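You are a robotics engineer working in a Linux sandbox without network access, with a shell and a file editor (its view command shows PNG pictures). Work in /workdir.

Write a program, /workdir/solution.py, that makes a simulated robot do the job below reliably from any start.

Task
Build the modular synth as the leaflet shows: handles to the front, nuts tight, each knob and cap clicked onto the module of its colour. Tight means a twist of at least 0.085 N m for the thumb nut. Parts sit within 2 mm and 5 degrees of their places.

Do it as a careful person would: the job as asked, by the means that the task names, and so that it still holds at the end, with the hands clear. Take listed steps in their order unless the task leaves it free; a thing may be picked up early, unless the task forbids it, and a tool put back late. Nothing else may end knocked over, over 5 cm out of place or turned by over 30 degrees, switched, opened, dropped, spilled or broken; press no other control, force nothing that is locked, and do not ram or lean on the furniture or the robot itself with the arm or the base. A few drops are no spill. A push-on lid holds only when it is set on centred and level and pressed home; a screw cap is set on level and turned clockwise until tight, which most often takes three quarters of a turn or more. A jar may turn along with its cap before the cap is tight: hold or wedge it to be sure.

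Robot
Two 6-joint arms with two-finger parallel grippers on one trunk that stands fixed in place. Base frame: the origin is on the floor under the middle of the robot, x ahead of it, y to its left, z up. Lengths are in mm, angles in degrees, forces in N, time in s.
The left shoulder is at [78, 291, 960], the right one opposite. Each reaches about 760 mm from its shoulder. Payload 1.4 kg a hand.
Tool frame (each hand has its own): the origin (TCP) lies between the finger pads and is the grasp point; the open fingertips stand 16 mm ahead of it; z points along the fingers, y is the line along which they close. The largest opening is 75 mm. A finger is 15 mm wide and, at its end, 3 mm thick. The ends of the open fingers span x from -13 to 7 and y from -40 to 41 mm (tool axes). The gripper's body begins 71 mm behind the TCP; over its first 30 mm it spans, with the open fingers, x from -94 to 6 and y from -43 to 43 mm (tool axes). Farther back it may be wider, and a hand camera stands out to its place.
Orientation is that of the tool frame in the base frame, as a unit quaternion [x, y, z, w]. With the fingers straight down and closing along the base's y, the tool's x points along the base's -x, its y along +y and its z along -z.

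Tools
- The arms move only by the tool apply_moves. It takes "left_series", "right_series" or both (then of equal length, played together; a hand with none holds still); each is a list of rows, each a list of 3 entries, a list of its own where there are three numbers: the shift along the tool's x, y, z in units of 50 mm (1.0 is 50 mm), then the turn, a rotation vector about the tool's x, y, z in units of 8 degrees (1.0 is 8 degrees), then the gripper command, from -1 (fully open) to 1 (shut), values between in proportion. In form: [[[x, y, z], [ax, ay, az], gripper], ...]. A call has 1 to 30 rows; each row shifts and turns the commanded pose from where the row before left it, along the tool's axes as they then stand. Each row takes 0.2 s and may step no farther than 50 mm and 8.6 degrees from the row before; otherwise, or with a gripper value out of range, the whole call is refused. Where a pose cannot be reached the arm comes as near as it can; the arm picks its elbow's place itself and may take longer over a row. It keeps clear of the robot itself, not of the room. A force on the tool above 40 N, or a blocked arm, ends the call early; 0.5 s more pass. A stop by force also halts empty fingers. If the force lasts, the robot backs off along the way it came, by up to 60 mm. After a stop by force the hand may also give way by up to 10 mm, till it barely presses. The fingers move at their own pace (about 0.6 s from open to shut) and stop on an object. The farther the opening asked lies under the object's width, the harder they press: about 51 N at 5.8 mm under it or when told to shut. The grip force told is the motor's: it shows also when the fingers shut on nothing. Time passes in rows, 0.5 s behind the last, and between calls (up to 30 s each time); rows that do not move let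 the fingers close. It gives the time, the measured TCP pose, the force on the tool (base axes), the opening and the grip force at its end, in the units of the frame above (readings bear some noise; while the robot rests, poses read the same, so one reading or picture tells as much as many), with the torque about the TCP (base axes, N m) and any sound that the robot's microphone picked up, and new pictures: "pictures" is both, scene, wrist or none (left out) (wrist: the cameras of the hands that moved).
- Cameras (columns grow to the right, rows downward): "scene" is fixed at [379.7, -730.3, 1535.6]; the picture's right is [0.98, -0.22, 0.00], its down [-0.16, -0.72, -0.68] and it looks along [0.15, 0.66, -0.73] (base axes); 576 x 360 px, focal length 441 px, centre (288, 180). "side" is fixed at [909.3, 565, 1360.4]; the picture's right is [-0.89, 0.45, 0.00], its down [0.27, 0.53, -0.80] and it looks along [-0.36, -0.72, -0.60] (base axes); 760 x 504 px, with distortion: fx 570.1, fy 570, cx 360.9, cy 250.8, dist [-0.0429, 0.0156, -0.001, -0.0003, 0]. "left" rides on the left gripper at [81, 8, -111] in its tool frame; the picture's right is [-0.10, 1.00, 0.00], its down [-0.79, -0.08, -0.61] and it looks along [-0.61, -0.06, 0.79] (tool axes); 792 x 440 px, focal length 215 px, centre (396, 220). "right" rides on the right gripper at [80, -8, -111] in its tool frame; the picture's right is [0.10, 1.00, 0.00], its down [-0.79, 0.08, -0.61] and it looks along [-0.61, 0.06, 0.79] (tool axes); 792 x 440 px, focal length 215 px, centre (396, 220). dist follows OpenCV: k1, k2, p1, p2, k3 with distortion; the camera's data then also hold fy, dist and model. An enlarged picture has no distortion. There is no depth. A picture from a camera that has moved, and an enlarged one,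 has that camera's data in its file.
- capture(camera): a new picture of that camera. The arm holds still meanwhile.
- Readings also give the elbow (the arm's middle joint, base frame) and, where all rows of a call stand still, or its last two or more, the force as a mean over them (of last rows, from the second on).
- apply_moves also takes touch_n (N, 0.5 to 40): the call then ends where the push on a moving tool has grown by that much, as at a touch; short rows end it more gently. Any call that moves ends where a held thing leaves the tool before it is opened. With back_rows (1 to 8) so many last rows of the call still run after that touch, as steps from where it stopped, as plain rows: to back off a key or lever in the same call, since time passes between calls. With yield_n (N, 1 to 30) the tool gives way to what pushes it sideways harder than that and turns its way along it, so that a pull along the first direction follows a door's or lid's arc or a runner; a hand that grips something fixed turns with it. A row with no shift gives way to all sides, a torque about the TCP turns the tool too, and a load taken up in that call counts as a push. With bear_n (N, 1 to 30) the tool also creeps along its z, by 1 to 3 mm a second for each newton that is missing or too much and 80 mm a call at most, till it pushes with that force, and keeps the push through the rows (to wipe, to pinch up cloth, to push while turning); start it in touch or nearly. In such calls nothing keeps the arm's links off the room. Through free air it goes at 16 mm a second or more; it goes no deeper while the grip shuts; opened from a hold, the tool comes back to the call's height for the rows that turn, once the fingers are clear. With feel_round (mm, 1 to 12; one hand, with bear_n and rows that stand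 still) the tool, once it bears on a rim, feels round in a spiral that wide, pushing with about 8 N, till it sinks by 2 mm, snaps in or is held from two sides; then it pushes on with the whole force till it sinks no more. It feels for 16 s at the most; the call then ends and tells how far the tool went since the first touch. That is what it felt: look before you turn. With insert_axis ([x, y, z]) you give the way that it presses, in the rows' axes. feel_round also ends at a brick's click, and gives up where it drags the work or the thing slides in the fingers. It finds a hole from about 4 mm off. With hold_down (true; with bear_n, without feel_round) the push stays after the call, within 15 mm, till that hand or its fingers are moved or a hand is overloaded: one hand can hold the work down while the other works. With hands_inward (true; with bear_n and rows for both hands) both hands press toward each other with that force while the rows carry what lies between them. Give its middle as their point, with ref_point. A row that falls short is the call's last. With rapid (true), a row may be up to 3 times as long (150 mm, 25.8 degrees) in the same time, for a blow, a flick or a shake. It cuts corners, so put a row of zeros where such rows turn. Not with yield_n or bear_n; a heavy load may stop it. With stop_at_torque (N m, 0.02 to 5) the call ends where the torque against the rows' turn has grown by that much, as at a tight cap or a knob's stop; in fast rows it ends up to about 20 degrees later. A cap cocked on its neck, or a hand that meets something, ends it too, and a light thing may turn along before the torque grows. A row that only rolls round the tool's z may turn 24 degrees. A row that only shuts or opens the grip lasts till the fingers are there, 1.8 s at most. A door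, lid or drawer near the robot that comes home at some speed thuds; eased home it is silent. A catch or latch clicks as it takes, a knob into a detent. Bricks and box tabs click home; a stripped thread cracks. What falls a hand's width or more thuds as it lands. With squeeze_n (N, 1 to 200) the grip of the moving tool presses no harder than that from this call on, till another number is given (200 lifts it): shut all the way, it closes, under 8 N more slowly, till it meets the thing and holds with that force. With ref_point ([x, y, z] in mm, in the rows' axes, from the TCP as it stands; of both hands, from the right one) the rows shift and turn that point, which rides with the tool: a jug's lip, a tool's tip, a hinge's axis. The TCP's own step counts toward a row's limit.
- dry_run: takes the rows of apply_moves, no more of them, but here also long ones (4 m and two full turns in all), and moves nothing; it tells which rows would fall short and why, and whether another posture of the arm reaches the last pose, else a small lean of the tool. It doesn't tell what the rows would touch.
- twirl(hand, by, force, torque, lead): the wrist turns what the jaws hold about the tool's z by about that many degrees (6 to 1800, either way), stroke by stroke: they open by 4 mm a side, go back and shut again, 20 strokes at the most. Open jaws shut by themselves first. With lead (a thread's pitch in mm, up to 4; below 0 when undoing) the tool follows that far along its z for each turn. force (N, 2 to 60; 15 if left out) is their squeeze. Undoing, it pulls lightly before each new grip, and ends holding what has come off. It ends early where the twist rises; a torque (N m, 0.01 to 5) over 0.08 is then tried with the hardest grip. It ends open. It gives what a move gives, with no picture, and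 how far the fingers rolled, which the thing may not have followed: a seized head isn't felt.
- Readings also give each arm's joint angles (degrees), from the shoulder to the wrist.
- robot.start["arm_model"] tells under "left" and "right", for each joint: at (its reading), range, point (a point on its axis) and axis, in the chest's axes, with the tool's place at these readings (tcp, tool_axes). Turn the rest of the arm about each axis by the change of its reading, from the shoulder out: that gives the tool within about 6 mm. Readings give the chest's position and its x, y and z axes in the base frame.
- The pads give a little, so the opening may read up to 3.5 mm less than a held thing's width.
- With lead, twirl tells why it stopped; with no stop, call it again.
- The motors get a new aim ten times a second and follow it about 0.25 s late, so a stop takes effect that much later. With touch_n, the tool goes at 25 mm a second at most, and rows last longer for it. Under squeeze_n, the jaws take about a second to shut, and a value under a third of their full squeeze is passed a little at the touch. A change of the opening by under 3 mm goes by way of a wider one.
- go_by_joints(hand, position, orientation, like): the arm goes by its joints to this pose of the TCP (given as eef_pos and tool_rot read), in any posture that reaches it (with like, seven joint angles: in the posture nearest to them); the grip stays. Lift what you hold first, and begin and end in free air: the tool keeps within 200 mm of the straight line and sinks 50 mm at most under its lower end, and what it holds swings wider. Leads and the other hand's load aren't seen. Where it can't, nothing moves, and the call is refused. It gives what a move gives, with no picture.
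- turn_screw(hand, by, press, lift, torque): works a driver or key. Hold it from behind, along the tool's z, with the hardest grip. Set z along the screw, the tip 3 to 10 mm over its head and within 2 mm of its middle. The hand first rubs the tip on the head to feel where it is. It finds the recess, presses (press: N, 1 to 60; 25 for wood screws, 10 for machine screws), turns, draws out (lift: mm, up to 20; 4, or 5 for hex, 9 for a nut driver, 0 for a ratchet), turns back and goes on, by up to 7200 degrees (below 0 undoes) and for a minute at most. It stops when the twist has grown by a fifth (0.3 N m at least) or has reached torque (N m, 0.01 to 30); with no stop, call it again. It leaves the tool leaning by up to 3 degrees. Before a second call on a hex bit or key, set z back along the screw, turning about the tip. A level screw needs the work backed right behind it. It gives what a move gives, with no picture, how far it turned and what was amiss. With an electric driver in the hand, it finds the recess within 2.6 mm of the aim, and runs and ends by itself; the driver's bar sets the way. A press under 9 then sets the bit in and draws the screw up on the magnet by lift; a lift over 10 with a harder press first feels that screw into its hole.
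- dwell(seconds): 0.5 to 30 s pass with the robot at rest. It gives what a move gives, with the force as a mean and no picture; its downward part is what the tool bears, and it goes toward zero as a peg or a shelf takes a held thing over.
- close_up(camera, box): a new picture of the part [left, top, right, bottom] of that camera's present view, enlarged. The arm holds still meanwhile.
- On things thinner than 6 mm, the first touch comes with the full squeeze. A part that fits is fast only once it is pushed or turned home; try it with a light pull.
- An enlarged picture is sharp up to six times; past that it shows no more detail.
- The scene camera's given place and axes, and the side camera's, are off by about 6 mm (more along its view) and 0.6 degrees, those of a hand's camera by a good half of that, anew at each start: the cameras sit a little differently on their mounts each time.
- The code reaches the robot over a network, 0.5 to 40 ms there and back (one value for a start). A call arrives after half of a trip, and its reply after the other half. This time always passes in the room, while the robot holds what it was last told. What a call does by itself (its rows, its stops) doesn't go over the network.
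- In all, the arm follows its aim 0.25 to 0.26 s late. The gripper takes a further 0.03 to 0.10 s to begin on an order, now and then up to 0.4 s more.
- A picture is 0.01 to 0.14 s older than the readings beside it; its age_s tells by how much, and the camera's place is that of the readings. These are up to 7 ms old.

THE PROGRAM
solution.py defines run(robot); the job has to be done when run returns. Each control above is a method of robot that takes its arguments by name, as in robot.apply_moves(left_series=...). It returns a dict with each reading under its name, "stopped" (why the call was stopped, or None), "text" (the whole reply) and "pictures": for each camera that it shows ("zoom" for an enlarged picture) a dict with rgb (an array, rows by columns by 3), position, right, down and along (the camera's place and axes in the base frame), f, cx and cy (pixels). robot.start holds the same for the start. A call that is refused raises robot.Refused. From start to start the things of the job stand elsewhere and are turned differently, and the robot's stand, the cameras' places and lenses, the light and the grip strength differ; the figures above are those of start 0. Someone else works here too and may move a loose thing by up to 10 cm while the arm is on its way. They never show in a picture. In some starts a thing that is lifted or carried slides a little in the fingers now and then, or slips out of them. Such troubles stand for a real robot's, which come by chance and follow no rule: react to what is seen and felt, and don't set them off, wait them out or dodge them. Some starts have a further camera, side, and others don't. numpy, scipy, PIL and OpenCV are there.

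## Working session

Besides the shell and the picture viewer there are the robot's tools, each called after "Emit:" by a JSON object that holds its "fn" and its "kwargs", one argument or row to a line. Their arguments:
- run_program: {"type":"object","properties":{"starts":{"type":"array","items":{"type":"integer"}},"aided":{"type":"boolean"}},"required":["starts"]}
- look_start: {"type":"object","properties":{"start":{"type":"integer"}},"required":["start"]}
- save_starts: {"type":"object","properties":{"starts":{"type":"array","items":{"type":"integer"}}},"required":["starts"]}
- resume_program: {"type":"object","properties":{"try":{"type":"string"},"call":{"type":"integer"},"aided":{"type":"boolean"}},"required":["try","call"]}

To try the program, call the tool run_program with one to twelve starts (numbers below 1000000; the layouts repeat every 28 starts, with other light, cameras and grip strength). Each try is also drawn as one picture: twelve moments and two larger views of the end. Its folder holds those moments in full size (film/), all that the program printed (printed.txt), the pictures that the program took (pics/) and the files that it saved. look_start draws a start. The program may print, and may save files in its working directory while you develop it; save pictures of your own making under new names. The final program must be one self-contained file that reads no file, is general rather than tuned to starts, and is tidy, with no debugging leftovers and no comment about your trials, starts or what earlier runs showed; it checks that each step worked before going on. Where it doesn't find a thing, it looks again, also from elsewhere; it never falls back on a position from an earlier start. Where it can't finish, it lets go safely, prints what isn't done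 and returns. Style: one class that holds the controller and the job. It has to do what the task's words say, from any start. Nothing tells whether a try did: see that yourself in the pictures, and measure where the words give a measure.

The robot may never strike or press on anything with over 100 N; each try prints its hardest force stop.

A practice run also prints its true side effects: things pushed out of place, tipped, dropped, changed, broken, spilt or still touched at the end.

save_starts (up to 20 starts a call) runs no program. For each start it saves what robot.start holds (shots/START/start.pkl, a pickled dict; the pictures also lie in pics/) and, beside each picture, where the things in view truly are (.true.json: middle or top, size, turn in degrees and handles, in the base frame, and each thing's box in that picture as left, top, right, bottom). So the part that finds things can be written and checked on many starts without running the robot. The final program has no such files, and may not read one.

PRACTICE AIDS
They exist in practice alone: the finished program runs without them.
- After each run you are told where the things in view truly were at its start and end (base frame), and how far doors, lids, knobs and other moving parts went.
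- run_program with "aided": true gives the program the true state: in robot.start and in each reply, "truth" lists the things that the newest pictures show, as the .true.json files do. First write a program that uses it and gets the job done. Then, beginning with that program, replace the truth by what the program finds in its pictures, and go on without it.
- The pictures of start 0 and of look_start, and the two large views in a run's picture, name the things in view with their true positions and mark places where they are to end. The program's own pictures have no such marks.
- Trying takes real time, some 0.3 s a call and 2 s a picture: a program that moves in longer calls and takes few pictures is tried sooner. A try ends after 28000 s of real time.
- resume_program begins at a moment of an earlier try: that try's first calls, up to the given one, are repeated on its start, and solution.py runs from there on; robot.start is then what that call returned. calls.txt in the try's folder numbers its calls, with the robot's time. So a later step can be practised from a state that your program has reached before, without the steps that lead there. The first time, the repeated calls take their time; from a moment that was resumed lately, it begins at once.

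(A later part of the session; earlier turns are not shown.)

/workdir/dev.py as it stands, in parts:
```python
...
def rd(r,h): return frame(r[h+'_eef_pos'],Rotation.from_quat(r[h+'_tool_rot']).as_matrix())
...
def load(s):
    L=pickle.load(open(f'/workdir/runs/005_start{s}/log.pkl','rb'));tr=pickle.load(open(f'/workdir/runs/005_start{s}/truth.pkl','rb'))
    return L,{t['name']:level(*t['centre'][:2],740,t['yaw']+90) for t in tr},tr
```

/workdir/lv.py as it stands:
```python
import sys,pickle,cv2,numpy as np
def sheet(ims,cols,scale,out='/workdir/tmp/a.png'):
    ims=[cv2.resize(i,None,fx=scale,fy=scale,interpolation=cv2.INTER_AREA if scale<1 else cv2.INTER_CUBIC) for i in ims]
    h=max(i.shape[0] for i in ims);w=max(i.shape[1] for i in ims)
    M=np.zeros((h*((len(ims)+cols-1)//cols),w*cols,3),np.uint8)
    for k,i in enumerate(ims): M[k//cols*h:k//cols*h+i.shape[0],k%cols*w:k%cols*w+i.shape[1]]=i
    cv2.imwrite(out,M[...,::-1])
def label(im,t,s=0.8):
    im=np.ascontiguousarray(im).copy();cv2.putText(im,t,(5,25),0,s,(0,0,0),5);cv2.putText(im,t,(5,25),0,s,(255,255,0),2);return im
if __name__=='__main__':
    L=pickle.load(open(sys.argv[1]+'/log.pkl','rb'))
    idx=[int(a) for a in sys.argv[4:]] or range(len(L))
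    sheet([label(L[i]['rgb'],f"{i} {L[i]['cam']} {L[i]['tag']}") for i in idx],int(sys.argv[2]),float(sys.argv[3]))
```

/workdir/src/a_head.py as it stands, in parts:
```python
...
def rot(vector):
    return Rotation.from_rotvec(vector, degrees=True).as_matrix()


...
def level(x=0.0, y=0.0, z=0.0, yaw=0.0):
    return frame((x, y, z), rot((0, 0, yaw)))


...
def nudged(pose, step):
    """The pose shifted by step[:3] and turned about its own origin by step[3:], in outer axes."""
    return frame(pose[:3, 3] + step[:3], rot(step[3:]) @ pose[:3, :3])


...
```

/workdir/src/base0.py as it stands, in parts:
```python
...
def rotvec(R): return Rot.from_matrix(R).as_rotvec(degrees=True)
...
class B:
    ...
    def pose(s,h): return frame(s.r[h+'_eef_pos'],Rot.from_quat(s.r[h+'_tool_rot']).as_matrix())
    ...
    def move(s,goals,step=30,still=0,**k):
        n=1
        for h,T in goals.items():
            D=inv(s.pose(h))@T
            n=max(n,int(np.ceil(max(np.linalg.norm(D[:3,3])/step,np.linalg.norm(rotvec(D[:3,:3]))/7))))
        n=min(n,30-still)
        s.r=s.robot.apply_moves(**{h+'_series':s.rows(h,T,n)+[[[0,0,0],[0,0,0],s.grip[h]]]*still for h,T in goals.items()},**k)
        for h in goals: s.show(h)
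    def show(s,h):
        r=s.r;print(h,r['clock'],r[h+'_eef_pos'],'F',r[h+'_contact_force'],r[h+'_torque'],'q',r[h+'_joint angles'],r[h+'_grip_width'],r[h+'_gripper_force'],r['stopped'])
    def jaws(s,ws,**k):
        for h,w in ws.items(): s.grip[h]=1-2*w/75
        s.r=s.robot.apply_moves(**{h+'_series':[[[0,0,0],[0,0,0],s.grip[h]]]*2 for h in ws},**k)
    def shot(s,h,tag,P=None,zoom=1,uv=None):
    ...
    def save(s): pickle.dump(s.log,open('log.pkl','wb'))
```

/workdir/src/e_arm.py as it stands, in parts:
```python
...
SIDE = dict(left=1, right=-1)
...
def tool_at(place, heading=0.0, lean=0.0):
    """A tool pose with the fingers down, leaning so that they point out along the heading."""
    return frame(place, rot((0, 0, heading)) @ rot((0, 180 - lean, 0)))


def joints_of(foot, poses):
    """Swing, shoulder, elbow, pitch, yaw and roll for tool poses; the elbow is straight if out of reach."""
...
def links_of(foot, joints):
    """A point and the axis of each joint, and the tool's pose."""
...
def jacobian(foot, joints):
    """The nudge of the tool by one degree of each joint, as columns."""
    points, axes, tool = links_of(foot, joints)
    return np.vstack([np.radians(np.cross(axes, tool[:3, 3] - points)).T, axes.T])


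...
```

View /workdir/tmp/a.png

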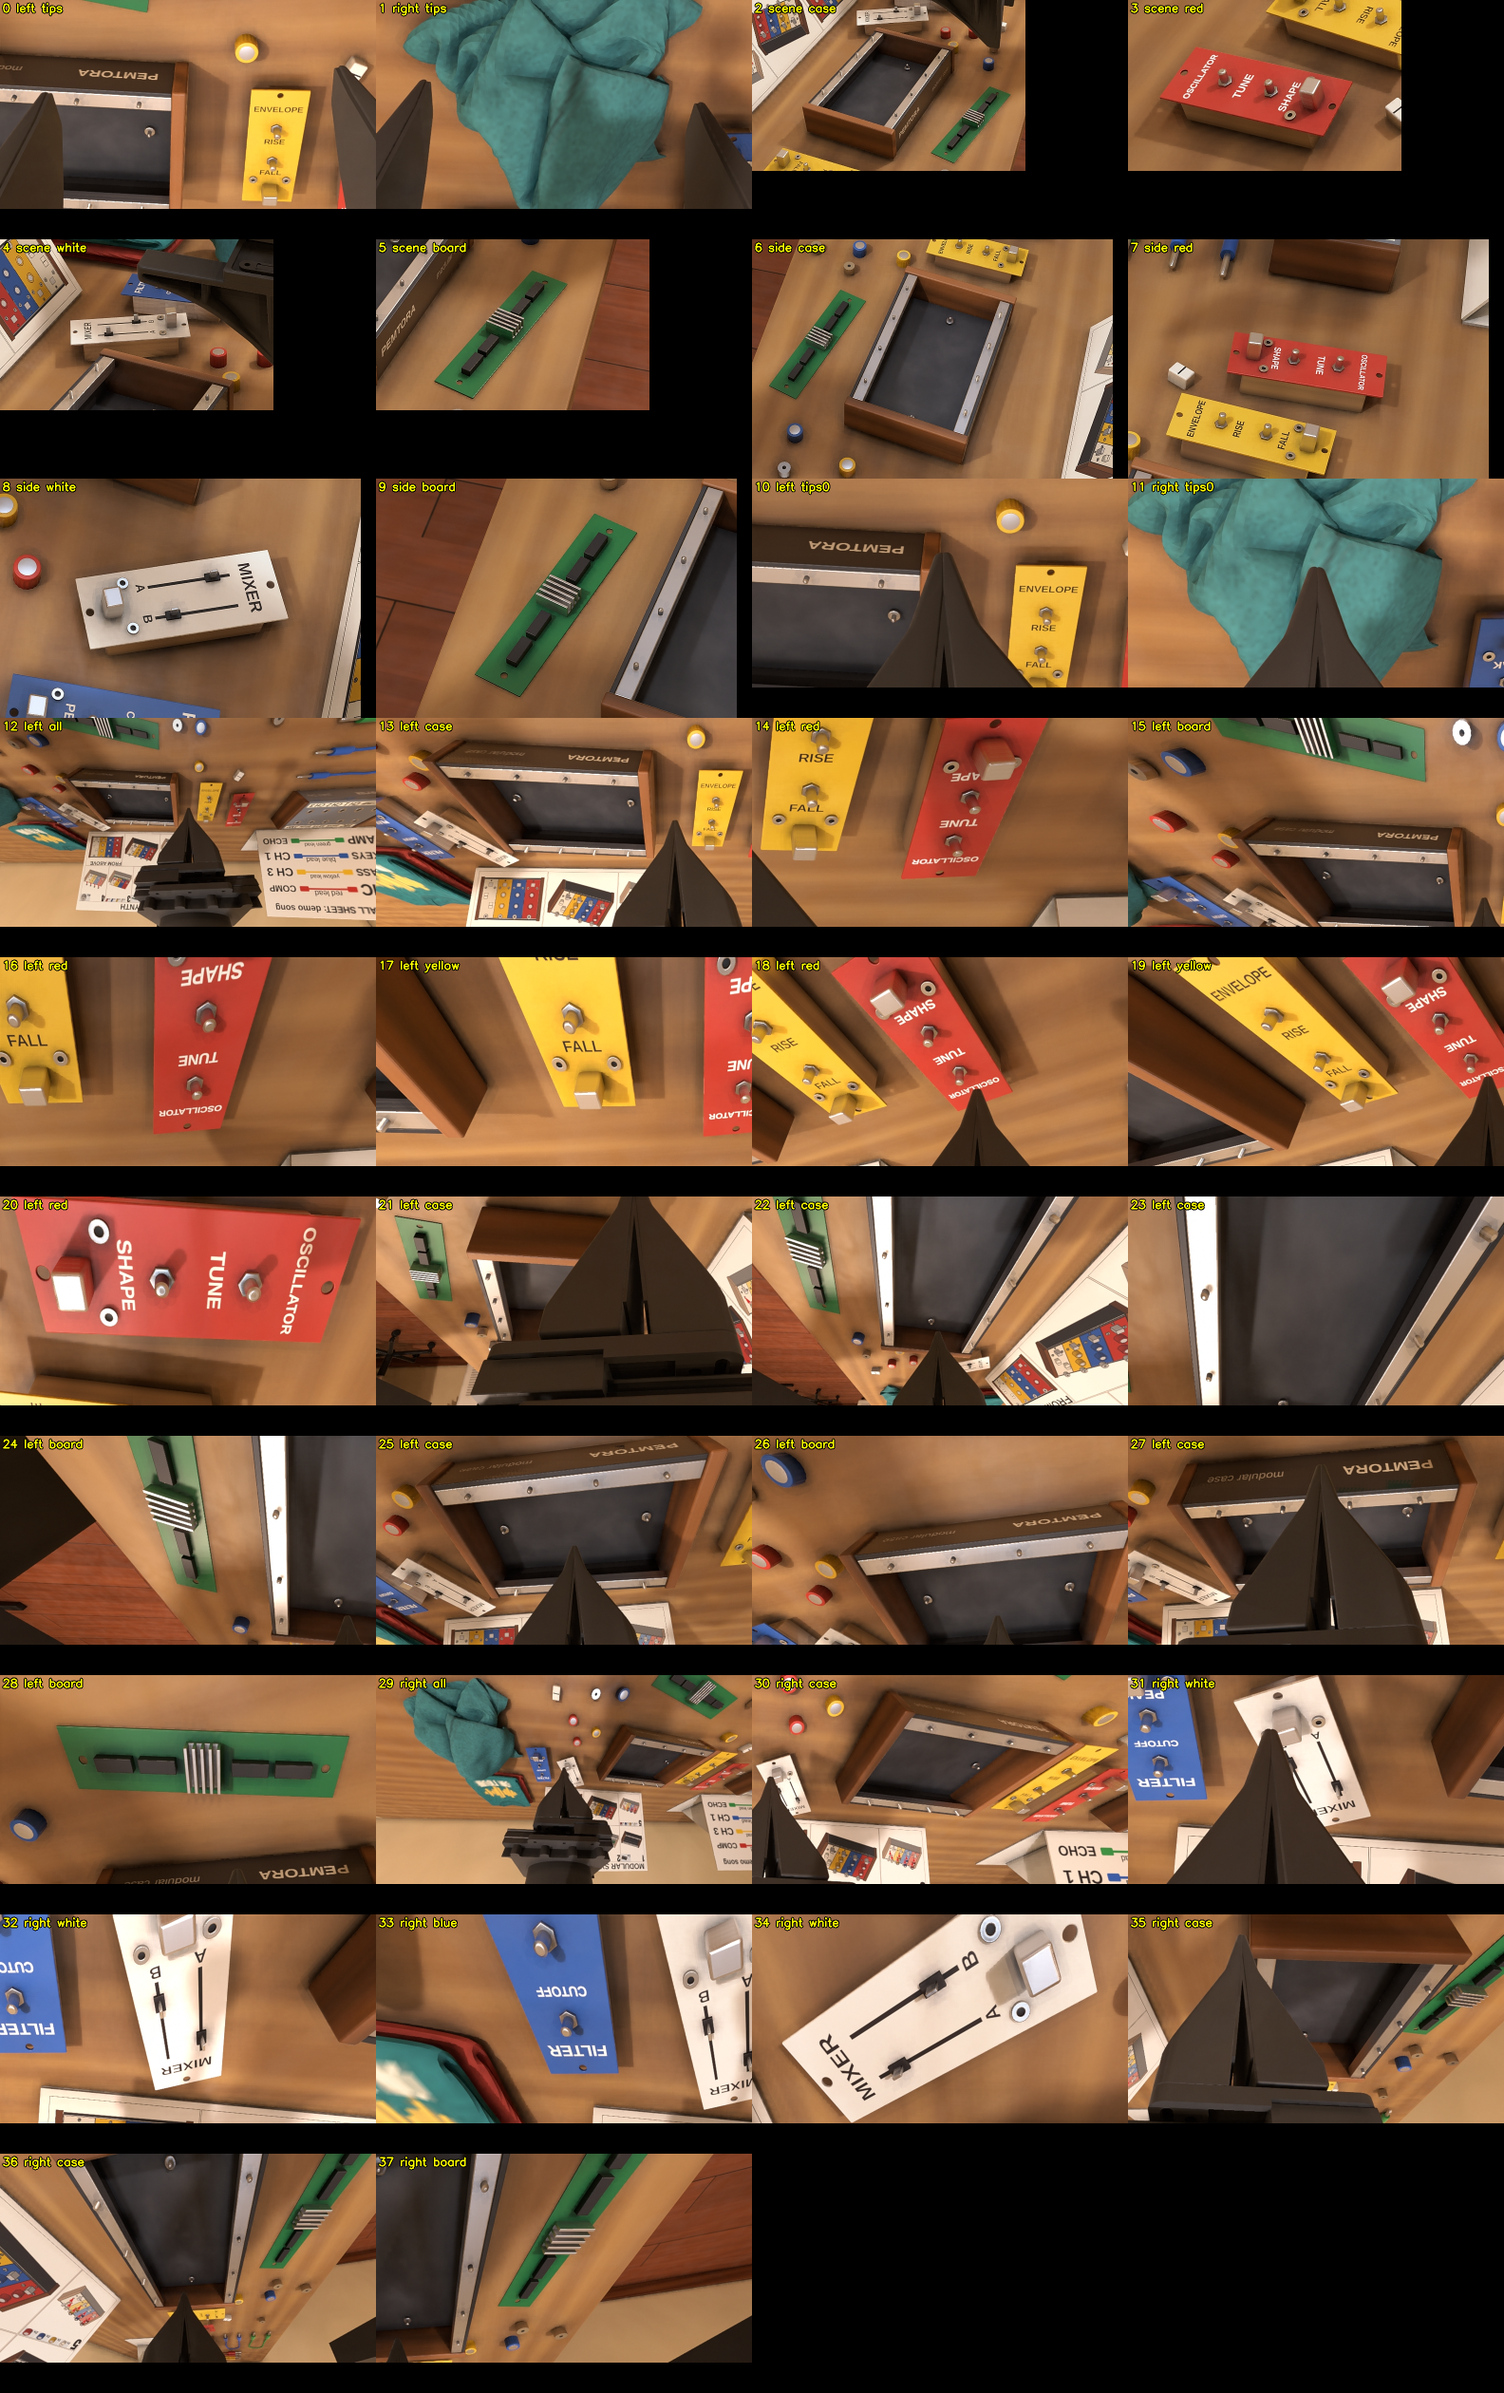

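```bash
cd /workdir && python - <<'E'
import json,glob
for s in range(14):
    T={}
    for f in glob.glob(f'shots/{s}/**/*.true.json',recursive=True):
        d=json.load(open(f)); d=d if isinstance(d,list) else d.get('things',d)
        for t in d: T[t['name'],tuple(t['centre'])]=t
    print(s,' '.join(f"{k[0].split()[-1][:1] if 'module' not in k[0] else k[0][:3].upper()}({t['centre'][0]:.0f},{t['centre'][1]:.0f}"+(f",{(t['yaw']+90+180)%360-180:.0f})" if t['size'][0]>30 else ')') for k,t in sorted(T.items(),key=lambda a:-a[1]['size'][0])))
E
cat src/base0.py src/a_head.py src/e_arm.py - > solution.py <<'E'
def run(robot):
    b=B(robot)
    try: go(b)
    finally: b.save()
def go(b):
    tr=b.robot.start['truth']
    t=[t for t in tr if t['name']=='synth case'][0]
    C=level(*t['centre'][:2],740,t['yaw']+90)
    b.move({h:tool_at([300,250*s,980],0,25) for h,s in SIDE.items()})
    G={h:C@tool_at([-35,109*s,52],0,36) for h,s in SIDE.items()}
    b.jaws({h:50 for h in SIDE})
    for i in range(2): b.move({h:level(z=50)@G[h] for h in SIDE},still=1)
    for i in range(2): b.move(G,step=15,still=1)
    for h in SIDE: b.shot(h,'pre',zoom=2,uv=[396,180])
    b.jaws({h:0 for h in SIDE})
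    for h in SIDE: b.show(h)
    for k in range(1,5): b.move({h:level(x=-20*k)@G[h] for h in SIDE},step=5,still=1)
    for h in SIDE: b.shot(h,'post',zoom=2,uv=[396,180])
    b.jaws({h:40 for h in SIDE})
    b.move({h:level(x=-80,z=100)@G[h] for h in SIDE},still=1)
E
```

```text
0 c(627,-70,-6) b(467,-39,-157) OSC(572,205,0) FIL(642,-333,4) ENV(633,130,5) MIX(653,-254,-4) k(417,-201) k(608,-402) k(460,-306) k(434,179) k(491,110) k(499,-284) n(535,-284) n(505,266) n(414,101) n(485,151)
1 c(662,105,7) b(515,68,-5) OSC(670,381,-27) FIL(675,-194,14) ENV(696,281,2) MIX(674,-87,-2) k(493,-79) k(456,-81) k(559,-185) k(543,373) k(571,261) k(533,-100) n(426,-16) n(589,301) n(489,205) n(467,244)
2 c(475,42,-7) b(326,52,-16) OSC(535,327,2) FIL(510,-260,4) ENV(500,237,176) MIX(537,-162,24) k(383,-176) k(433,-161) k(334,-90) k(340,216) k(403,214) k(406,-119) n(336,-140) n(339,340) n(334,178) n(280,204)
3 c(571,35,-13) b(431,9,5) OSC(544,304,1) FIL(585,-243,16) ENV(592,222,3) MIX(614,-152,3) k(459,-180) k(448,-275) k(329,-199) k(335,203) k(475,203) k(474,-128) n(377,-30) n(357,286) n(491,240) n(363,136)
4 c(607,-88,-2) b(412,-42,-145) OSC(612,191,4) FIL(541,-357,-8) ENV(587,104,4) MIX(536,-247,1) k(498,-177) k(332,-278) k(421,-172) k(455,241) k(451,125) k(433,-269) n(359,-205) n(400,239) n(422,195) n(415,122)
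5 c(672,-62,-7) b(498,-71,28) OSC(735,201,25) FIL(669,-349,7) ENV(669,107,3) MIX(682,-243,4) k(433,-227) k(558,-318) k(547,-267) k(569,139) k(516,57) k(498,-193) n(499,-233) n(480,180) n(508,114) n(475,92)
6 c(639,48,-7) b(447,12,-38) OSC(719,318,30) FIL(615,-243,10) ENV(604,219,1) MIX(602,-156,-2) k(481,-178) k(484,-266) k(415,-190) k(399,230) k(494,152) k(476,-125) n(407,-117) n(416,340) n(455,189) n(544,304)
7 c(522,103,-7) b(318,82,-20) OSC(575,377,-38) FIL(498,-181,5) ENV(520,265,0) MIX(553,-75,6) k(342,-76) k(330,-170) k(439,-96) k(321,273) k(371,279) k(385,-94) n(448,-51) n(411,413) n(312,222) n(415,300)
8 c(588,-126,3) b(408,-144,31) OSC(596,189,-17) FIL(694,-381,17) ENV(573,87,10) MIX(585,-293,2) k(528,-367) k(524,-419) k(348,-307) k(403,-25) k(454,-1) k(422,-319) n(382,-259) n(399,168) n(373,49) n(493,156)
9 c(618,-2,8) b(428,22,-4) OSC(597,262,21) FIL(682,-283,-14) ENV(620,165,0) MIX(635,-192,8) k(398,-184) k(496,-227) k(493,-280) k(407,204) k(498,54) k(537,-169) n(436,-167) n(468,287) n(379,142) n(495,182)
10 c(583,39,-11) b(400,13,-159) OSC(552,316,-17) FIL(558,-228,-14) ENV(617,219,11) MIX(565,-136,0) k(459,-161) k(443,-228) k(394,-123) k(387,295) k(412,208) k(436,-107) n(355,-141) n(430,333) n(423,133) n(458,243)
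11 c(486,12,-97) b(318,28,2) OSC(576,341,-7) FIL(541,-243,-14) ENV(622,228,18) MIX(484,-126,5) k(332,-108) k(381,-219) k(341,-166) k(355,260) k(447,258) k(388,-149) n(425,-235) n(428,171) n(298,188) n(505,187)
12 c(583,-125,3) b(420,-76,179) OSC(618,191,-23) FIL(608,-396,2) ENV(618,64,-27) MIX(592,-323,-2) k(478,-319) k(450,-414) k(482,-369) k(476,169) k(473,43) k(434,-276) n(479,-192) n(394,59) n(520,103) n(508,33)
13 c(562,35,11) b(390,63,-161) OSC(562,312,-24) FIL(567,-232,-5) ENV(571,215,4) MIX(650,-138,-1) k(353,-134) k(393,-114) k(467,-159) k(438,277) k(443,232) k(424,-155) n(335,-72) n(334,254) n(354,180) n(404,282)
```

Emit:
{"fn": "run_program", "kwargs": {
  "starts": [0],
  "aided": true
}}

```text
start 0: the program ran to its end; ended at 21 s after 17 calls; force stops 0; side effects: none; picture: runs/006_start0/film.png
truly, at the start (base frame, mm): synth case middle [627.0, -70.0, 770.0], turned -96.0 degrees; power board middle [467.0, -39.0, 747.0], turned 113.0 degrees; oscillator module middle [572.0, 205.0, 763.0], turned -90.0 degrees; filter module middle [642.0, -333.0, 763.0], turned -86.0 degrees; envelope module middle [633.0, 130.0, 763.0], turned -85.0 degrees; mixer module middle [653.0, -254.0, 763.0], turned -94.0 degrees; thumb nut middle [535.0, -284.0, 747.0], turned -139.0 degrees; thumb nut middle [505.0, 266.0, 747.0], turned -160.0 degrees; thumb nut middle [414.0, 101.0, 747.0], turned -101.0 degrees; thumb nut middle [485.0, 151.0, 747.0], turned 93.0 degrees; knob middle [417.0, -201.0, 748.0], turned -65.0 degrees; knob middle [608.0, -402.0, 748.0], turned -103.0 degrees; knob middle [460.0, -306.0, 748.0], turned -117.0 degrees; knob middle [434.0, 179.0, 748.0], turned -80.0 degrees; knob middle [491.0, 110.0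, 748.0], turned -62.0 degrees; knob middle [499.0, -284.0, 748.0], turned -94.0 degrees
truly, at the end (base frame, mm): synth case middle [546.0, -68.0, 770.0], turned -96.0 degrees; power board middle [450.0, -40.0, 747.0], turned 102.0 degrees; oscillator module middle [572.0, 205.0, 763.0], turned -90.0 degrees; filter module middle [642.0, -333.0, 763.0], turned -86.0 degrees; envelope module middle [633.0, 130.0, 763.0], turned -85.0 degrees; mixer module middle [653.0, -254.0, 763.0], turned -94.0 degrees; thumb nut middle [535.0, -284.0, 747.0], turned -139.0 degrees; thumb nut middle [505.0, 266.0, 747.0], turned -160.0 degrees; thumb nut middle [414.0, 101.0, 747.0], turned -101.0 degrees; thumb nut middle [485.0, 151.0, 747.0], turned 93.0 degrees; knob middle [417.0, -201.0, 748.0], turned -65.0 degrees; knob middle [608.0, -402.0, 748.0], turned -103.0 degrees; knob middle [460.0, -306.0, 748.0], turned -117.0 degrees; knob middle [434.0, 179.0, 748.0], turned -80.0 degrees; knob middle [491.0, 110.0, 748.0], turned -62.0 degrees; knob middle [499.0, -284.0, 748.0], turned -94.0 degrees
ght 7.0 [581.7, -179.4, 847.3] F [-6.2, -3.0, 0.8] [-0.01, 0.05, 0.08] q [15.5, 42.5, 0.0, 81.1, 22.3, 102.5, 17.5] 50.0 0.0 None
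left 7.9 [603.2, 41.5, 841.0] F [2.6, -1.1, 0.5] [-0.06, 0.0, -0.02] q [27.7, 61.0, 0.0, 48.4, 36.5, 102.5, 17.5] 49.8 0.2 None
right 7.9 [582.2, -174.2, 842.5] F [0.3, -1.6, 2.6] [0.01, 0.07, 0.07] q [16.0, 43.2, 0.0, 81.1, 21.6, 102.8, 18.4] 50.0 0.0 None
left 9.4 [599.9, 43.3, 794.4] F [-0.9, 0.9, 2.9] [0.03, 0.09, -0.06] q [27.7, 63.3, 0.0, 54.5, 28.8, 102.6, 17.6] 49.8 0.0 None
right 9.4 [581.0, -174.5, 792.2] F [-0.5, 0.3, 2.2] [0.01, 0.08, 0.03] q [16.0, 48.1, 0.0, 84.7, 13.5, 102.8, 18.4] 50.0 0.0 None
left 10.3 [603.8, 42.1, 790.0] F [-6.1, 2.7, 1.3] [-0.02, 0.07, -0.04] q [27.6, 64.6, 0.0, 53.1, 28.5, 102.6, 17.6] 49.8 0.0 None
right 10.3 [580.5, -175.3, 790.5] F [1.4, 0.3, 1.2] [0.02, 0.06, 0.0] q [16.0, 48.0, 0.0, 85.2, 12.8, 102.8, 18.4] 50.0 0.1 None
left 11.7 [604.4, 38.1, 790.1] F [-10.4, 5.1, 1.1] [-0.47, -0.05, -0.04] q [27.6, 64.5, 0.0, 53.6, 27.5, 101.6, 18.8] 12.0 50.8 None
right 11.7 [580.9, -176.3, 790.7] F [0.8, 0.8, 1.7] [-0.15, 0.12, -0.28] q [15.9, 48.0, 0.0, 85.2, 12.8, 103.2, 19.0] 11.8 50.6 None
left 13.4 [588.6, 37.9, 791.4] F [8.5, -4.1, -1.4] [-0.31, 0.29, 0.15] q [28.3, 59.3, 0.0, 63.9, 21.4, 102.0, 19.7] 12.0 50.9 None
right 13.4 [567.5, -173.7, 791.2] F [11.0, 3.5, -1.5] [-0.18, 0.32, -0.27] q [16.8, 44.9, 0.0, 91.6, 8.3, 103.8, 19.3] 11.6 50.5 None
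left 15.3 [564.9, 36.3, 791.5] F [6.4, -5.4, -3.2] [-0.76, -0.19, 0.18] q [29.8, 55.1, 0.0, 71.6, 19.2, 102.8, 21.0] 12.0 51.1 None
right 15.3 [543.1, -176.6, 791.9] F [10.3, 2.3, -4.5] [-0.19, -0.07, -0.49] q [17.3, 40.9, 0.0, 98.6, 6.2, 103.8, 19.5] 12.0 50.9 None
left 17.1 [541.3, 38.9, 791.6] F [7.1, -6.8, -2.5] [-0.69, 0.16, 0.39] q [30.8, 50.5, 0.0, 80.0, 15.9, 103.4, 21.9] 12.0 50.6 None
right 17.1 [520.1, -175.1, 792.5] F [8.3, 4.0, -5.0] [-0.26, -0.26, -0.53] q [18.3, 37.4, 0.0, 104.2, 5.2, 104.2, 20.3] 12.0 51.4 None
left 18.6 [520.8, 39.7, 792.3] F [4.8, -7.1, -3.6] [-0.84, 0.15, 0.39] q [32.1, 47.1, 0.0, 86.3, 13.7, 104.2, 22.7] 12.1 50.8 None
right 18.6 [499.0, -174.8, 792.4] F [9.8, 4.6, -5.4] [-0.35, -0.14, -0.49] q [19.2, 34.0, 0.0, 110.2, 2.7, 104.4, 21.3] 12.0 50.9 None
left 21.3 [525.5, 46.2, 892.0] F [-0.5, 1.7, -2.7] [0.01, -0.07, -0.01] q [32.3, 40.1, 0.0, 74.3, 33.5, 107.2, 20.3] 40.1 0.1 None
right 21.3 [500.5, -172.7, 891.5] F [0.9, -0.7, -2.5] [0.07, -0.05, 0.11] q [19.3, 23.4, 0.0, 100.9, 22.2, 104.0, 19.9] 40.1 0.1 None
```

```bash
cd /workdir
cat src/base0.py src/a_head.py src/e_arm.py - > solution.py <<'E'
def run(robot):
    b=B(robot)
    try: go(b)
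    finally: pickle.dump(b.log,open('log.pkl','wb'))
def go(b):
    aim={h:b.pose(h) for h in SIDE}
    foot={h:np.array([60,300*s,960]) for h,s in SIDE.items()}
    def send(goals,n,still):
        k={}
        for h,T in goals.items():
            A=aim[h];w=rotvec(A[:3,:3].T@T[:3,:3])/n;d=(T[:3,3]-A[:3,3])/n
            k[h+'_series']=[[((A[:3,:3]@rot(w*i)).T@d/50).tolist(),(w/8).tolist(),0] for i in range(n)]+[[[0,0,0],[0,0,0],0]]*still
            aim[h]=T
        b.r=b.robot.apply_moves(**k)
        b.log.append(dict(aim=dict(aim),n=n,still=still,r={k:v for k,v in b.r.items() if k!='pictures'}))
    rng=np.random.default_rng(1)
    for p,lean in (([380,200,900],15),([540,150,900],30)):
        G={h:tool_at(np.array(p)*[1,s,1],0,lean) for h,s in SIDE.items()}
        send(G,15,0);send(G,1,0);send(G,1,3)
        q={h:joints_of(foot[h],G[h]) for h in SIDE}
        tri=np.r_[np.arange(1,9),np.arange(7,-9,-1),np.arange(-7,5)]/8
        for t in tri: send({h:links_of(foot[h],q[h]+t*np.array([1,2,1,2.5,2.5,3]))[2] for h in SIDE},1,0)
        for i in range(20):
            H={h:nudged(G[h],rng.normal(size=6)*[10,10,10,2,2,3]) for h in SIDE}
            send(H,3 if i%2 else 6,0)
            if i<6: send(H,1,2)
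    print(b.r['text'])
E
```

```text
(no output)
```

Emit:
{"fn": "run_program", "kwargs": {
  "starts": [0,2,5],
  "aided": true
}}

```text
start 0: the program ran to its end; ended at 137 s after 130 calls; force stops 0; side effects: none; picture: runs/007_start0/film.png
truly, at the start (base frame, mm): synth case middle [627.0, -70.0, 770.0], turned -96.0 degrees; power board middle [467.0, -39.0, 747.0], turned 113.0 degrees; oscillator module middle [572.0, 205.0, 763.0], turned -90.0 degrees; filter module middle [642.0, -333.0, 763.0], turned -86.0 degrees; envelope module middle [633.0, 130.0, 763.0], turned -85.0 degrees; mixer module middle [653.0, -254.0, 763.0], turned -94.0 degrees; thumb nut middle [535.0, -284.0, 747.0], turned -139.0 degrees; thumb nut middle [505.0, 266.0, 747.0], turned -160.0 degrees; thumb nut middle [414.0, 101.0, 747.0], turned -101.0 degrees; thumb nut middle [485.0, 151.0, 747.0], turned 93.0 degrees; knob middle [417.0, -201.0, 748.0], turned -65.0 degrees; knob middle [608.0, -402.0, 748.0], turned -103.0 degrees; knob middle [460.0, -306.0, 748.0], turned -117.0 degrees; knob middle [434.0, 179.0, 748.0], turned -80.0 degrees; knob middle [491.0, 110.0, 748.0], turned -62.0 degrees; knob middle [499.0, -284.0, 748.0], turned -94.0 degrees
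truly, at the end (base frame, mm): synth case middle [627.0, -70.0, 770.0], turned -96.0 degrees; power board middle [467.0, -39.0, 747.0], turned 113.0 degrees; oscillator module middle [572.0, 205.0, 763.0], turned -90.0 degrees; filter module middle [642.0, -333.0, 763.0], turned -86.0 degrees; envelope module middle [633.0, 130.0, 763.0], turned -85.0 degrees; mixer module middle [653.0, -254.0, 763.0], turned -94.0 degrees; thumb nut middle [535.0, -284.0, 747.0], turned -139.0 degrees; thumb nut middle [505.0, 266.0, 747.0], turned -160.0 degrees; thumb nut middle [414.0, 101.0, 747.0], turned -101.0 degrees; thumb nut middle [485.0, 151.0, 747.0], turned 93.0 degrees; knob middle [417.0, -201.0, 748.0], turned -65.0 degrees; knob middle [608.0, -402.0, 748.0], turned -103.0 degrees; knob middle [460.0, -306.0, 748.0], turned -117.0 degrees; knob middle [434.0, 179.0, 748.0], turned -80.0 degrees; knob middle [491.0, 110.0, 748.0], turned -62.0 degrees; knob middle [499.0, -284.0, 748.0], turned -94.0 degrees
clock: 137.0
left_eef_pos: [534.9, 154.2, 901.2]
left_tool_rot: [0.029, 0.967, -0.019, 0.251]
left_contact_force: [6.4, -3.3, 1.3]
left_torque: [0.04, 0.06, 0.08]
left_grip_width: 38.1
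left_gripper_force: 0.1
left_joint angles: [17.8, 34.9, 0.0, 78.9, 37.6, 95.8, 12.9]
left_elbow: [225.0, 246.2, 1176.7]
right_eef_pos: [545.6, -145.4, 900.0]
right_tool_rot: [0.012, 0.967, -0.002, 0.254]
right_contact_force: [7.1, 2.1, 0.2]
right_torque: [0.01, -0.08, 0.04]
right_grip_width: 38.1
right_gripper_force: 0.0
right_joint angles: [19.3, 38.5, 0.0, 73.2, 40.5, 99.9, 18.3]
right_elbow: [236.0, -238.3, 1165.3]
left joints allow a turn about the tool's z of: [130.0, -100.0]
right joints allow a turn about the tool's z of: [100.0, -140.0]
chest position: [0.0, -0.3, 959.9]
chest axes: [[1.0, 0.0, 0.0], [0.0, 1.0, 0.0], [0.0, 0.0, 1.0]]

start 2: the program ran to its end; ended at 140 s after 130 calls; force stops 0; side effects: none; picture: runs/007_start2/film.png
truly, at the start (base frame, mm): synth case middle [475.0, 42.0, 770.0], turned -97.0 degrees; power board middle [326.0, 52.0, 747.0], turned -106.0 degrees; oscillator module middle [535.0, 327.0, 763.0], turned -88.0 degrees; filter module middle [510.0, -260.0, 763.0], turned -86.0 degrees; envelope module middle [500.0, 237.0, 763.0], turned 86.0 degrees; mixer module middle [537.0, -162.0, 763.0], turned -66.0 degrees; thumb nut middle [336.0, -140.0, 747.0], turned 125.0 degrees; thumb nut middle [339.0, 340.0, 747.0], turned 122.0 degrees; thumb nut middle [334.0, 178.0, 747.0], turned 95.0 degrees; thumb nut middle [280.0, 204.0, 747.0], turned 122.0 degrees; knob middle [383.0, -176.0, 748.0], turned -108.0 degrees; knob middle [433.0, -161.0, 748.0], turned -62.0 degrees; knob middle [334.0, -90.0, 748.0], turned -74.0 degrees; knob middle [340.0, 216.0, 748.0], turned 128.0 degrees; knob middle [403.0, 214.0, 748.0], turned -110.0 degrees; knob middle [406.0, -119.0, 748.0], turned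 -69.0 degrees
truly, at the end (base frame, mm): synth case middle [475.0, 42.0, 770.0], turned -97.0 degrees; power board middle [326.0, 52.0, 747.0], turned -106.0 degrees; oscillator module middle [535.0, 327.0, 763.0], turned -88.0 degrees; filter module middle [510.0, -260.0, 763.0], turned -86.0 degrees; envelope module middle [500.0, 237.0, 763.0], turned 86.0 degrees; mixer module middle [537.0, -162.0, 763.0], turned -66.0 degrees; thumb nut middle [336.0, -140.0, 747.0], turned 125.0 degrees; thumb nut middle [339.0, 340.0, 747.0], turned 122.0 degrees; thumb nut middle [334.0, 178.0, 747.0], turned 95.0 degrees; thumb nut middle [280.0, 204.0, 747.0], turned 122.0 degrees; knob middle [383.0, -176.0, 748.0], turned -108.0 degrees; knob middle [433.0, -161.0, 748.0], turned -62.0 degrees; knob middle [334.0, -90.0, 748.0], turned -74.0 degrees; knob middle [340.0, 216.0, 748.0], turned 128.0 degrees; knob middle [403.0, 214.0, 748.0], turned -110.0 degrees; knob middle [406.0, -119.0, 748.0], turned -69.0 degrees
clock: 139.6
left_eef_pos: [535.8, 154.2, 900.5]
left_tool_rot: [0.028, 0.967, -0.017, 0.252]
left_contact_force: [8.0, -2.5, -0.1]
left_torque: [0.04, 0.08, 0.08]
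left_grip_width: 38.0
left_gripper_force: 0.1
left_joint angles: [17.9, 35.0, 0.0, 78.8, 37.5, 96.0, 13.1]
left_elbow: [221.8, 245.9, 1174.8]
right_eef_pos: [545.1, -146.1, 898.7]
right_tool_rot: [0.012, 0.967, -0.002, 0.253]
right_contact_force: [-0.7, -1.2, -2.2]
right_torque: [0.0, -0.04, 0.03]
right_grip_width: 36.9
right_gripper_force: 0.0
right_joint angles: [19.3, 38.5, 0.0, 73.4, 40.4, 99.9, 18.3]
right_elbow: [234.1, -238.5, 1164.5]
left joints allow a turn about the tool's z of: [130.0, -100.0]
right joints allow a turn about the tool's z of: [100.0, -140.0]
chest position: [0.0, -0.1, 960.0]
chest axes: [[1.0, 0.0, 0.0], [0.0, 1.0, 0.0], [0.0, 0.0, 1.0]]

start 5: the program ran to its end; ended at 138 s after 130 calls; force stops 0; side effects: none; picture: runs/007_start5/film.png
truly, at the start (base frame, mm): synth case middle [672.0, -62.0, 770.0], turned -97.0 degrees; power board middle [498.0, -71.0, 747.0], turned -62.0 degrees; oscillator module middle [735.0, 201.0, 763.0], turned -65.0 degrees; filter module middle [669.0, -349.0, 763.0], turned -83.0 degrees; envelope module middle [669.0, 107.0, 763.0], turned -87.0 degrees; mixer module middle [682.0, -243.0, 763.0], turned -86.0 degrees; thumb nut middle [499.0, -233.0, 747.0], turned 111.0 degrees; thumb nut middle [480.0, 180.0, 747.0], turned 67.0 degrees; thumb nut middle [508.0, 114.0, 747.0], turned -4.0 degrees; thumb nut middle [475.0, 92.0, 747.0], turned 98.0 degrees; knob middle [433.0, -227.0, 748.0], turned -65.0 degrees; knob middle [558.0, -318.0, 748.0], turned -128.0 degrees; knob middle [547.0, -267.0, 748.0], turned -124.0 degrees; knob middle [569.0, 139.0, 748.0], turned -95.0 degrees; knob middle [516.0, 57.0, 748.0], turned 153.0 degrees; knob middle [498.0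, -193.0, 748.0], turned -115.0 degrees
truly, at the end (base frame, mm): synth case middle [672.0, -62.0, 770.0], turned -97.0 degrees; power board middle [498.0, -71.0, 747.0], turned -62.0 degrees; oscillator module middle [735.0, 201.0, 763.0], turned -65.0 degrees; filter module middle [669.0, -349.0, 763.0], turned -83.0 degrees; envelope module middle [669.0, 107.0, 763.0], turned -87.0 degrees; mixer module middle [682.0, -243.0, 763.0], turned -86.0 degrees; thumb nut middle [499.0, -233.0, 747.0], turned 111.0 degrees; thumb nut middle [480.0, 180.0, 747.0], turned 67.0 degrees; thumb nut middle [508.0, 114.0, 747.0], turned -4.0 degrees; thumb nut middle [475.0, 92.0, 747.0], turned 98.0 degrees; knob middle [433.0, -227.0, 748.0], turned -65.0 degrees; knob middle [558.0, -318.0, 748.0], turned -128.0 degrees; knob middle [547.0, -267.0, 748.0], turned -124.0 degrees; knob middle [569.0, 139.0, 748.0], turned -95.0 degrees; knob middle [516.0, 57.0, 748.0], turned 153.0 degrees; knob middle [498.0, -193.0, 748.0], turned -115.0 degrees
clock: 137.9
left_eef_pos: [534.1, 154.1, 900.7]
left_tool_rot: [0.028, 0.968, -0.018, 0.25]
left_contact_force: [7.5, -1.5, 0.5]
left_torque: [0.03, 0.06, 0.08]
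left_grip_width: 38.1
left_gripper_force: 0.0
left_joint angles: [17.9, 34.9, 0.0, 78.9, 37.7, 95.9, 13.1]
left_elbow: [221.2, 248.2, 1176.7]
right_eef_pos: [545.7, -145.6, 898.8]
right_tool_rot: [0.013, 0.968, -0.002, 0.252]
right_contact_force: [7.4, 2.0, -0.1]
right_torque: [0.01, -0.09, 0.02]
right_grip_width: 38.0
right_gripper_force: 0.1
right_joint angles: [19.3, 38.8, 0.0, 72.9, 40.7, 99.8, 18.4]
right_elbow: [233.4, -238.3, 1166.0]
left joints allow a turn about the tool's z of: [130.0, -100.0]
right joints allow a turn about the tool's z of: [100.0, -140.0]
chest position: [-0.0, -0.0, 959.9]
chest axes: [[1.0, 0.0, 0.0], [0.0, 1.0, 0.0], [0.0, 0.0, 1.0]]
```

```bash
cd /workdir && cat > tmp/h1.py <<'E'
exec(open('dev.py').read())
try:
    import matplotlib; print('mpl ok')
except Exception as e: print(e)
for s in (0,2,5):
  L=pickle.load(open(f'runs/007_start{s}/log.pkl','rb'))
  for h in SIDE:
    foot=np.array([60,300*SIDE[h],960])
    A=np.array([joints_of(foot,l['aim'][h]) for l in L]);Q=np.array([joints_of(foot,rd(l['r'],h)) for l in L])
    tau=np.array([-(jacobian(foot,q)*np.array([180/np.pi/1000]*3+[1]*3)[:,None]).T@np.r_[l['r'][h+'_contact_force'],l['r'][h+'_torque']] for q,l in zip(Q,L)])
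    E=A-Q
    print(s,h,'K',np.array([np.polyfit(np.radians(E[:,j]),tau[:,j],1)[0] for j in range(6)]),'zero',np.array([np.polyfit(tau[:,j],E[:,j],1)[1] for j in range(6)]))
    for o in (3,68):
        up=np.r_[E[o+5:o+8],E[o+32:o+36]].mean(0);dn=E[o+17:o+24].mean(0)
        print('   h',(up-dn)/2,'mid',(up+dn)/2)
    if s==0 and h=='left':
        for i in range(65,130): print(i,L[i]['n'],L[i]['still'],'e',E[i],'dq',Q[i]-Q[i-1])
E
python tmp/h1.py
```

```text
No module named 'matplotlib'
0 left K [ 28.04   6.36 100.8  -47.89   5.53   4.69] zero [ 0.09 -0.01  0.12 -0.2  -0.03  0.01]
   h [ 0.03  0.22 -0.04  0.54  0.57  0.65] mid [ 0.03 -0.02  0.12 -0.17 -0.01  0.  ]
   h [ 0.08  0.34 -0.08  0.64  0.45  0.62] mid [ 0.13 -0.    0.08 -0.14 -0.13  0.11]
65 15 0 e [ 0.2  -0.07  0.38 -0.6   0.23  0.66] dq [  0.61  26.38 -34.01  -5.19   3.96   2.16]
66 1 0 e [ 0.2  -0.09  0.43 -0.64  0.23  0.66] dq [ 0.    0.02 -0.05  0.03 -0.   -0.  ]
67 1 3 e [ 0.2  -0.11  0.47 -0.65  0.23  0.67] dq [ 0.    0.02 -0.04  0.01 -0.   -0.  ]
68 1 0 e [ 0.32  0.29 -0.45  0.02 -0.03  0.55] dq [-0.   -0.15  1.04 -0.36  0.58  0.5 ]
69 1 0 e [ 0.2   0.17 -0.05  0.26  0.22  0.7 ] dq [ 0.25  0.37 -0.28  0.07  0.06  0.22]
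70 1 0 e [0.32 0.   0.23 0.31 0.05 0.43] dq [-0.    0.42 -0.15  0.27  0.48  0.64]
71 1 0 e [0.26 0.24 0.03 0.43 0.2  0.75] dq [0.19 0.02 0.32 0.18 0.16 0.06]
72 1 0 e [ 0.09  0.37 -0.01  0.53  0.52  0.66] dq [ 0.3   0.12  0.17  0.21 -0.01  0.46]
73 1 0 e [0.09 0.29 0.08 0.34 0.52 0.91] dq [0.12 0.32 0.04 0.5  0.32 0.13]
74 1 0 e [0.16 0.34 0.12 0.44 0.43 0.91] dq [0.06 0.2  0.08 0.21 0.4  0.37]
75 1 0 e [ 0.28  0.32 -0.03  0.59  0.19  0.52] dq [0.01 0.27 0.27 0.17 0.55 0.76]
76 1 0 e [ 0.15  0.12 -0.14  0.01 -0.06  0.11] dq [ 0.   -0.04 -0.01  0.27 -0.07  0.04]
77 1 0 e [ 0.26 -0.17  0.47 -0.29 -0.44 -0.29] dq [-0.23  0.03 -0.73 -0.01  0.07  0.03]
78 1 0 e [ 0.22 -0.37  0.42 -0.68 -0.61 -0.43] dq [-0.09 -0.05 -0.08  0.07 -0.14 -0.24]
79 1 0 e [ 0.05 -0.41  0.34 -0.9  -0.6  -0.56] dq [ 0.05 -0.21 -0.05 -0.09 -0.32 -0.25]
80 1 0 e [-0.02 -0.33  0.13 -0.67 -0.46 -0.42] dq [-0.05 -0.32  0.08 -0.54 -0.46 -0.51]
81 1 0 e [-0.01 -0.47  0.25 -0.73 -0.44 -0.48] dq [-0.14 -0.12 -0.24 -0.25 -0.32 -0.31]
82 1 0 e [-0.06 -0.55  0.47 -0.72 -0.49 -0.56] dq [-0.07 -0.16 -0.35 -0.32 -0.27 -0.3 ]
83 1 0 e [ 0.09 -0.2  -0.16 -0.36 -0.77 -0.44] dq [-0.28 -0.6   0.5  -0.68 -0.03 -0.49]
84 1 0 e [ 0.01 -0.57  0.41 -0.84 -0.64 -0.45] dq [-0.04  0.12 -0.7   0.17 -0.45 -0.36]
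85 1 0 e [ 0.01 -0.35  0.14 -0.74 -0.56 -0.64] dq [-0.13 -0.47  0.14 -0.41 -0.39 -0.19]
86 1 0 e [-0.04 -0.44  0.33 -0.77 -0.37 -0.44] dq [-0.07 -0.16 -0.31 -0.28 -0.5  -0.57]
87 1 0 e [ 0.05 -0.3   0.26 -0.77 -0.69 -0.6 ] dq [-0.21 -0.39 -0.05 -0.32  0.01 -0.22]
88 1 0 e [ 0.02 -0.26  0.14 -0.57 -0.44 -0.57] dq [-0.1  -0.29 -0.01 -0.51 -0.57 -0.4 ]
89 1 0 e [ 0.05 -0.45  0.24 -0.9  -0.6  -0.4 ] dq [-0.15 -0.06 -0.23  0.02 -0.15 -0.54]
90 1 0 e [ 0.06 -0.29  0.06 -0.84 -0.6  -0.46] dq [-0.14 -0.41  0.06 -0.38 -0.31 -0.31]
91 1 0 e [ 0.18 -0.29 -0.06 -0.84 -0.8  -0.47] dq [-0.25 -0.25 -0.   -0.31 -0.11 -0.37]
92 1 0 e [ 0.12 -0.17  0.29 -0.76 -0.39 -0.07] dq [ 0.19  0.13 -0.23  0.23 -0.1  -0.02]
93 1 0 e [ 0.29  0.21 -0.12 -0.07 -0.2   0.3 ] dq [-0.04 -0.13  0.54 -0.38  0.13  0.  ]
94 1 0 e [ 0.26  0.36 -0.1   0.19  0.16  0.43] dq [ 0.15  0.09  0.1   0.05 -0.05  0.24]
95 1 0 e [0.21 0.28 0.09 0.27 0.42 0.72] dq [ 0.18  0.34 -0.06  0.23  0.05  0.09]
96 1 0 e [0.27 0.24 0.29 0.4  0.25 0.66] dq [ 0.06  0.29 -0.08  0.18  0.48  0.43]
97 1 0 e [0.39 0.08 0.26 0.38 0.08 0.51] dq [0.01 0.41 0.15 0.33 0.48 0.53]
98 1 0 e [0.15 0.24 0.18 0.63 0.45 0.72] dq [ 0.36  0.09  0.21  0.07 -0.06  0.16]
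99 1 0 e [0.16 0.32 0.13 0.48 0.51 0.86] dq [0.12 0.18 0.17 0.46 0.26 0.23]
100 1 0 e [ 0.22  0.42 -0.18  0.62  0.45  0.73] dq [0.06 0.14 0.44 0.17 0.37 0.5 ]
101 1 0 e [ 0.27  0.32 -0.12  0.56  0.19  0.67] dq [0.07 0.35 0.06 0.38 0.58 0.44]
102 1 0 e [ 0.24  0.5  -0.19  0.79  0.15  0.54] dq [0.15 0.07 0.2  0.08 0.35 0.5 ]
103 1 0 e [0.16 0.17 0.28 0.14 0.29 0.82] dq [ 0.21  0.58 -0.34  0.96  0.17  0.1 ]
104 6 0 e [ 0.23  0.49 -0.44  0.91 -1.   -0.53] dq [ 0.92  1.19 -5.21  3.21 -5.2  -1.15]
105 1 2 e [ 0.2   0.39 -0.28  0.71 -0.65 -0.36] dq [ 0.03  0.1  -0.16  0.2  -0.34 -0.18]
106 3 0 e [-0.1  -0.29  0.22 -1.12  0.83  0.62] dq [-1.88 -2.66  5.31 -4.75  3.94  0.99]
107 1 2 e [-0.06 -0.28  0.32 -0.94  0.54  0.44] dq [-0.04 -0.01 -0.11 -0.18  0.29  0.18]
108 6 0 e [ 0.01  0.6  -0.59  0.89 -0.46 -0.51] dq [-0.45  2.52 -4.27  3.23 -0.59 -1.17]
109 1 2 e [ 0.01  0.64 -0.68  0.94 -0.46 -0.52] dq [-0.01 -0.04  0.09 -0.05  0.    0.01]
110 3 0 e [ 0.13  0.22  0.28 -0.9   0.51 -0.55] dq [ 1.14  2.37 -0.08 -0.71  0.27 -0.49]
111 1 2 e [ 0.13  0.17  0.31 -0.76  0.47 -0.53] dq [ 0.    0.05 -0.04 -0.14  0.04 -0.02]
112 6 0 e [ 0.14 -0.32  0.1  -0.53  0.48  0.76] dq [-1.91 -5.33  8.04 -2.5   3.63  3.2 ]
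113 1 2 e [ 0.16 -0.42  0.32 -0.71  0.31  0.53] dq [-0.03  0.1  -0.22  0.18  0.17  0.23]
114 3 0 e [ 0.18 -0.09  0.12 -0.7  -0.87 -0.75] dq [ 1.87 -0.25 -0.62 -0.99 -4.04 -1.77]
115 1 2 e [ 0.17 -0.16  0.26 -0.8  -0.48 -0.71] dq [ 0.02  0.07 -0.14  0.09 -0.39 -0.03]
116 6 0 e [ 0.14 -0.21  0.03 -0.68  0.21  0.27] dq [-1.62 -1.6   3.54 -4.13  2.38  0.09]
117 3 0 e [ 0.2   0.31 -0.19  0.47  0.02  0.52] dq [-0.16  2.49 -4.03  2.27  1.    2.83]
118 6 0 e [ 0.23 -0.15 -0.   -0.86 -0.77 -0.74] dq [ 3.05 -0.09  4.37 -4.27 -0.17 -3.  ]
119 3 0 e [ 0.22 -0.05 -0.49  1.17 -1.04  0.57] dq [ 0.6  -1.01 -4.41  6.45 -4.57  0.08]
120 6 0 e [ 0.06  0.04  0.38 -0.03  0.42  0.62] dq [-0.76  2.68 -3.44  0.72  3.25  1.12]
121 3 0 e [ 0.15 -0.34  0.34 -0.84 -0.75  0.59] dq [ 0.8  -2.17  5.48 -1.94 -1.68 -0.04]
122 6 0 e [-0.06  0.31 -0.23  0.61  0.61 -0.63] dq [-2.88  0.09 -3.7   3.04  1.43 -2.85]
123 3 0 e [ 0.25 -0.37  0.59 -1.36  0.37 -0.51] dq [ 0.41 -0.3   3.87 -5.78  0.59 -0.55]
124 6 0 e [ 0.    0.45 -0.44 -0.25  0.42  0.84] dq [-0.82  3.48 -2.93 -0.82  0.77  0.22]
125 3 0 e [ 0.23 -0.13 -0.4   0.9  -0.62  0.24] dq [ 0.91 -1.86 -1.8   5.71 -0.65  0.2 ]
126 6 0 e [ 0.22  0.45 -0.09  0.59 -0.68  0.64] dq [ 1.7   3.61 -7.35  3.02 -2.47  0.41]
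127 3 0 e [-0.06 -0.06 -0.09  0.69  0.58  0.88] dq [-0.77  0.06  0.89  1.55  3.14  5.78]
128 6 0 e [ 0.13 -0.27  0.    0.83 -0.62 -0.89] dq [ 1.1  -1.02  0.52  1.61 -0.46 -5.85]
129 3 0 e [-0.04 -0.19 -0.09 -0.81 -0.58 -0.52] dq [-0.37 -4.69  7.98 -6.63 -4.95 -2.6 ]
0 right K [ 60.47  11.28  81.86 -36.31   3.24   2.74] zero [ 0.08  0.17 -0.47  0.22 -0.01  0.1 ]
   h [-0.    0.28 -0.06  0.6   0.54  0.7 ] mid [ 0.11  0.09 -0.34  0.14 -0.06  0.06]
   h [ 0.07  0.29 -0.03  0.54  0.43  0.7 ] mid [ 0.11  0.15 -0.62  0.42  0.02  0.01]
2 left K [ 30.14  17.    47.95 -43.08   2.53   4.79] zero [-0.02 -0.05  0.04 -0.11 -0.01  0.11]
   h [ 0.04  0.28 -0.01  0.49  0.57  0.66] mid [-0.11 -0.03  0.03 -0.11  0.12  0.1 ]
   h [0.06 0.18 0.15 0.33 0.53 0.57] mid [ 0.01 -0.03  0.06 -0.08 -0.09  0.09]
2 right K [ 44.77   9.25  34.86 -33.86   5.35   3.29] zero [ 0.02  0.04 -0.25  0.11  0.02  0.01]
   h [0.04 0.17 0.06 0.53 0.48 0.72] mid [ 0.03 -0.03 -0.15  0.06  0.02 -0.05]
   h [ 0.08  0.33 -0.03  0.62  0.5   0.58] mid [ 0.02  0.05 -0.38  0.26  0.06 -0.  ]
5 left K [ 17.65  20.3   81.08 -46.35   4.11   4.37] zero [ 0.04 -0.    0.08 -0.23  0.03  0.17]
   h [0.05 0.26 0.02 0.6  0.44 0.7 ] mid [-0.04 -0.04  0.06 -0.22  0.14  0.14]
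   h [ 0.08  0.38 -0.22  0.75  0.42  0.58] mid [ 0.13 -0.03  0.03 -0.16 -0.14  0.15]
5 right K [ 42.33   7.7   62.26 -40.8    4.66   2.95] zero [ 0.08  0.04 -0.24  0.13  0.04  0.08]
   h [ 0.06  0.21 -0.01  0.61  0.52  0.65] mid [ 0.02 -0.1  -0.1   0.08 -0.    0.06]
   h [0.06 0.25 0.07 0.53 0.49 0.61] mid [ 0.11  0.07 -0.45  0.37  0.03 -0.01]
```

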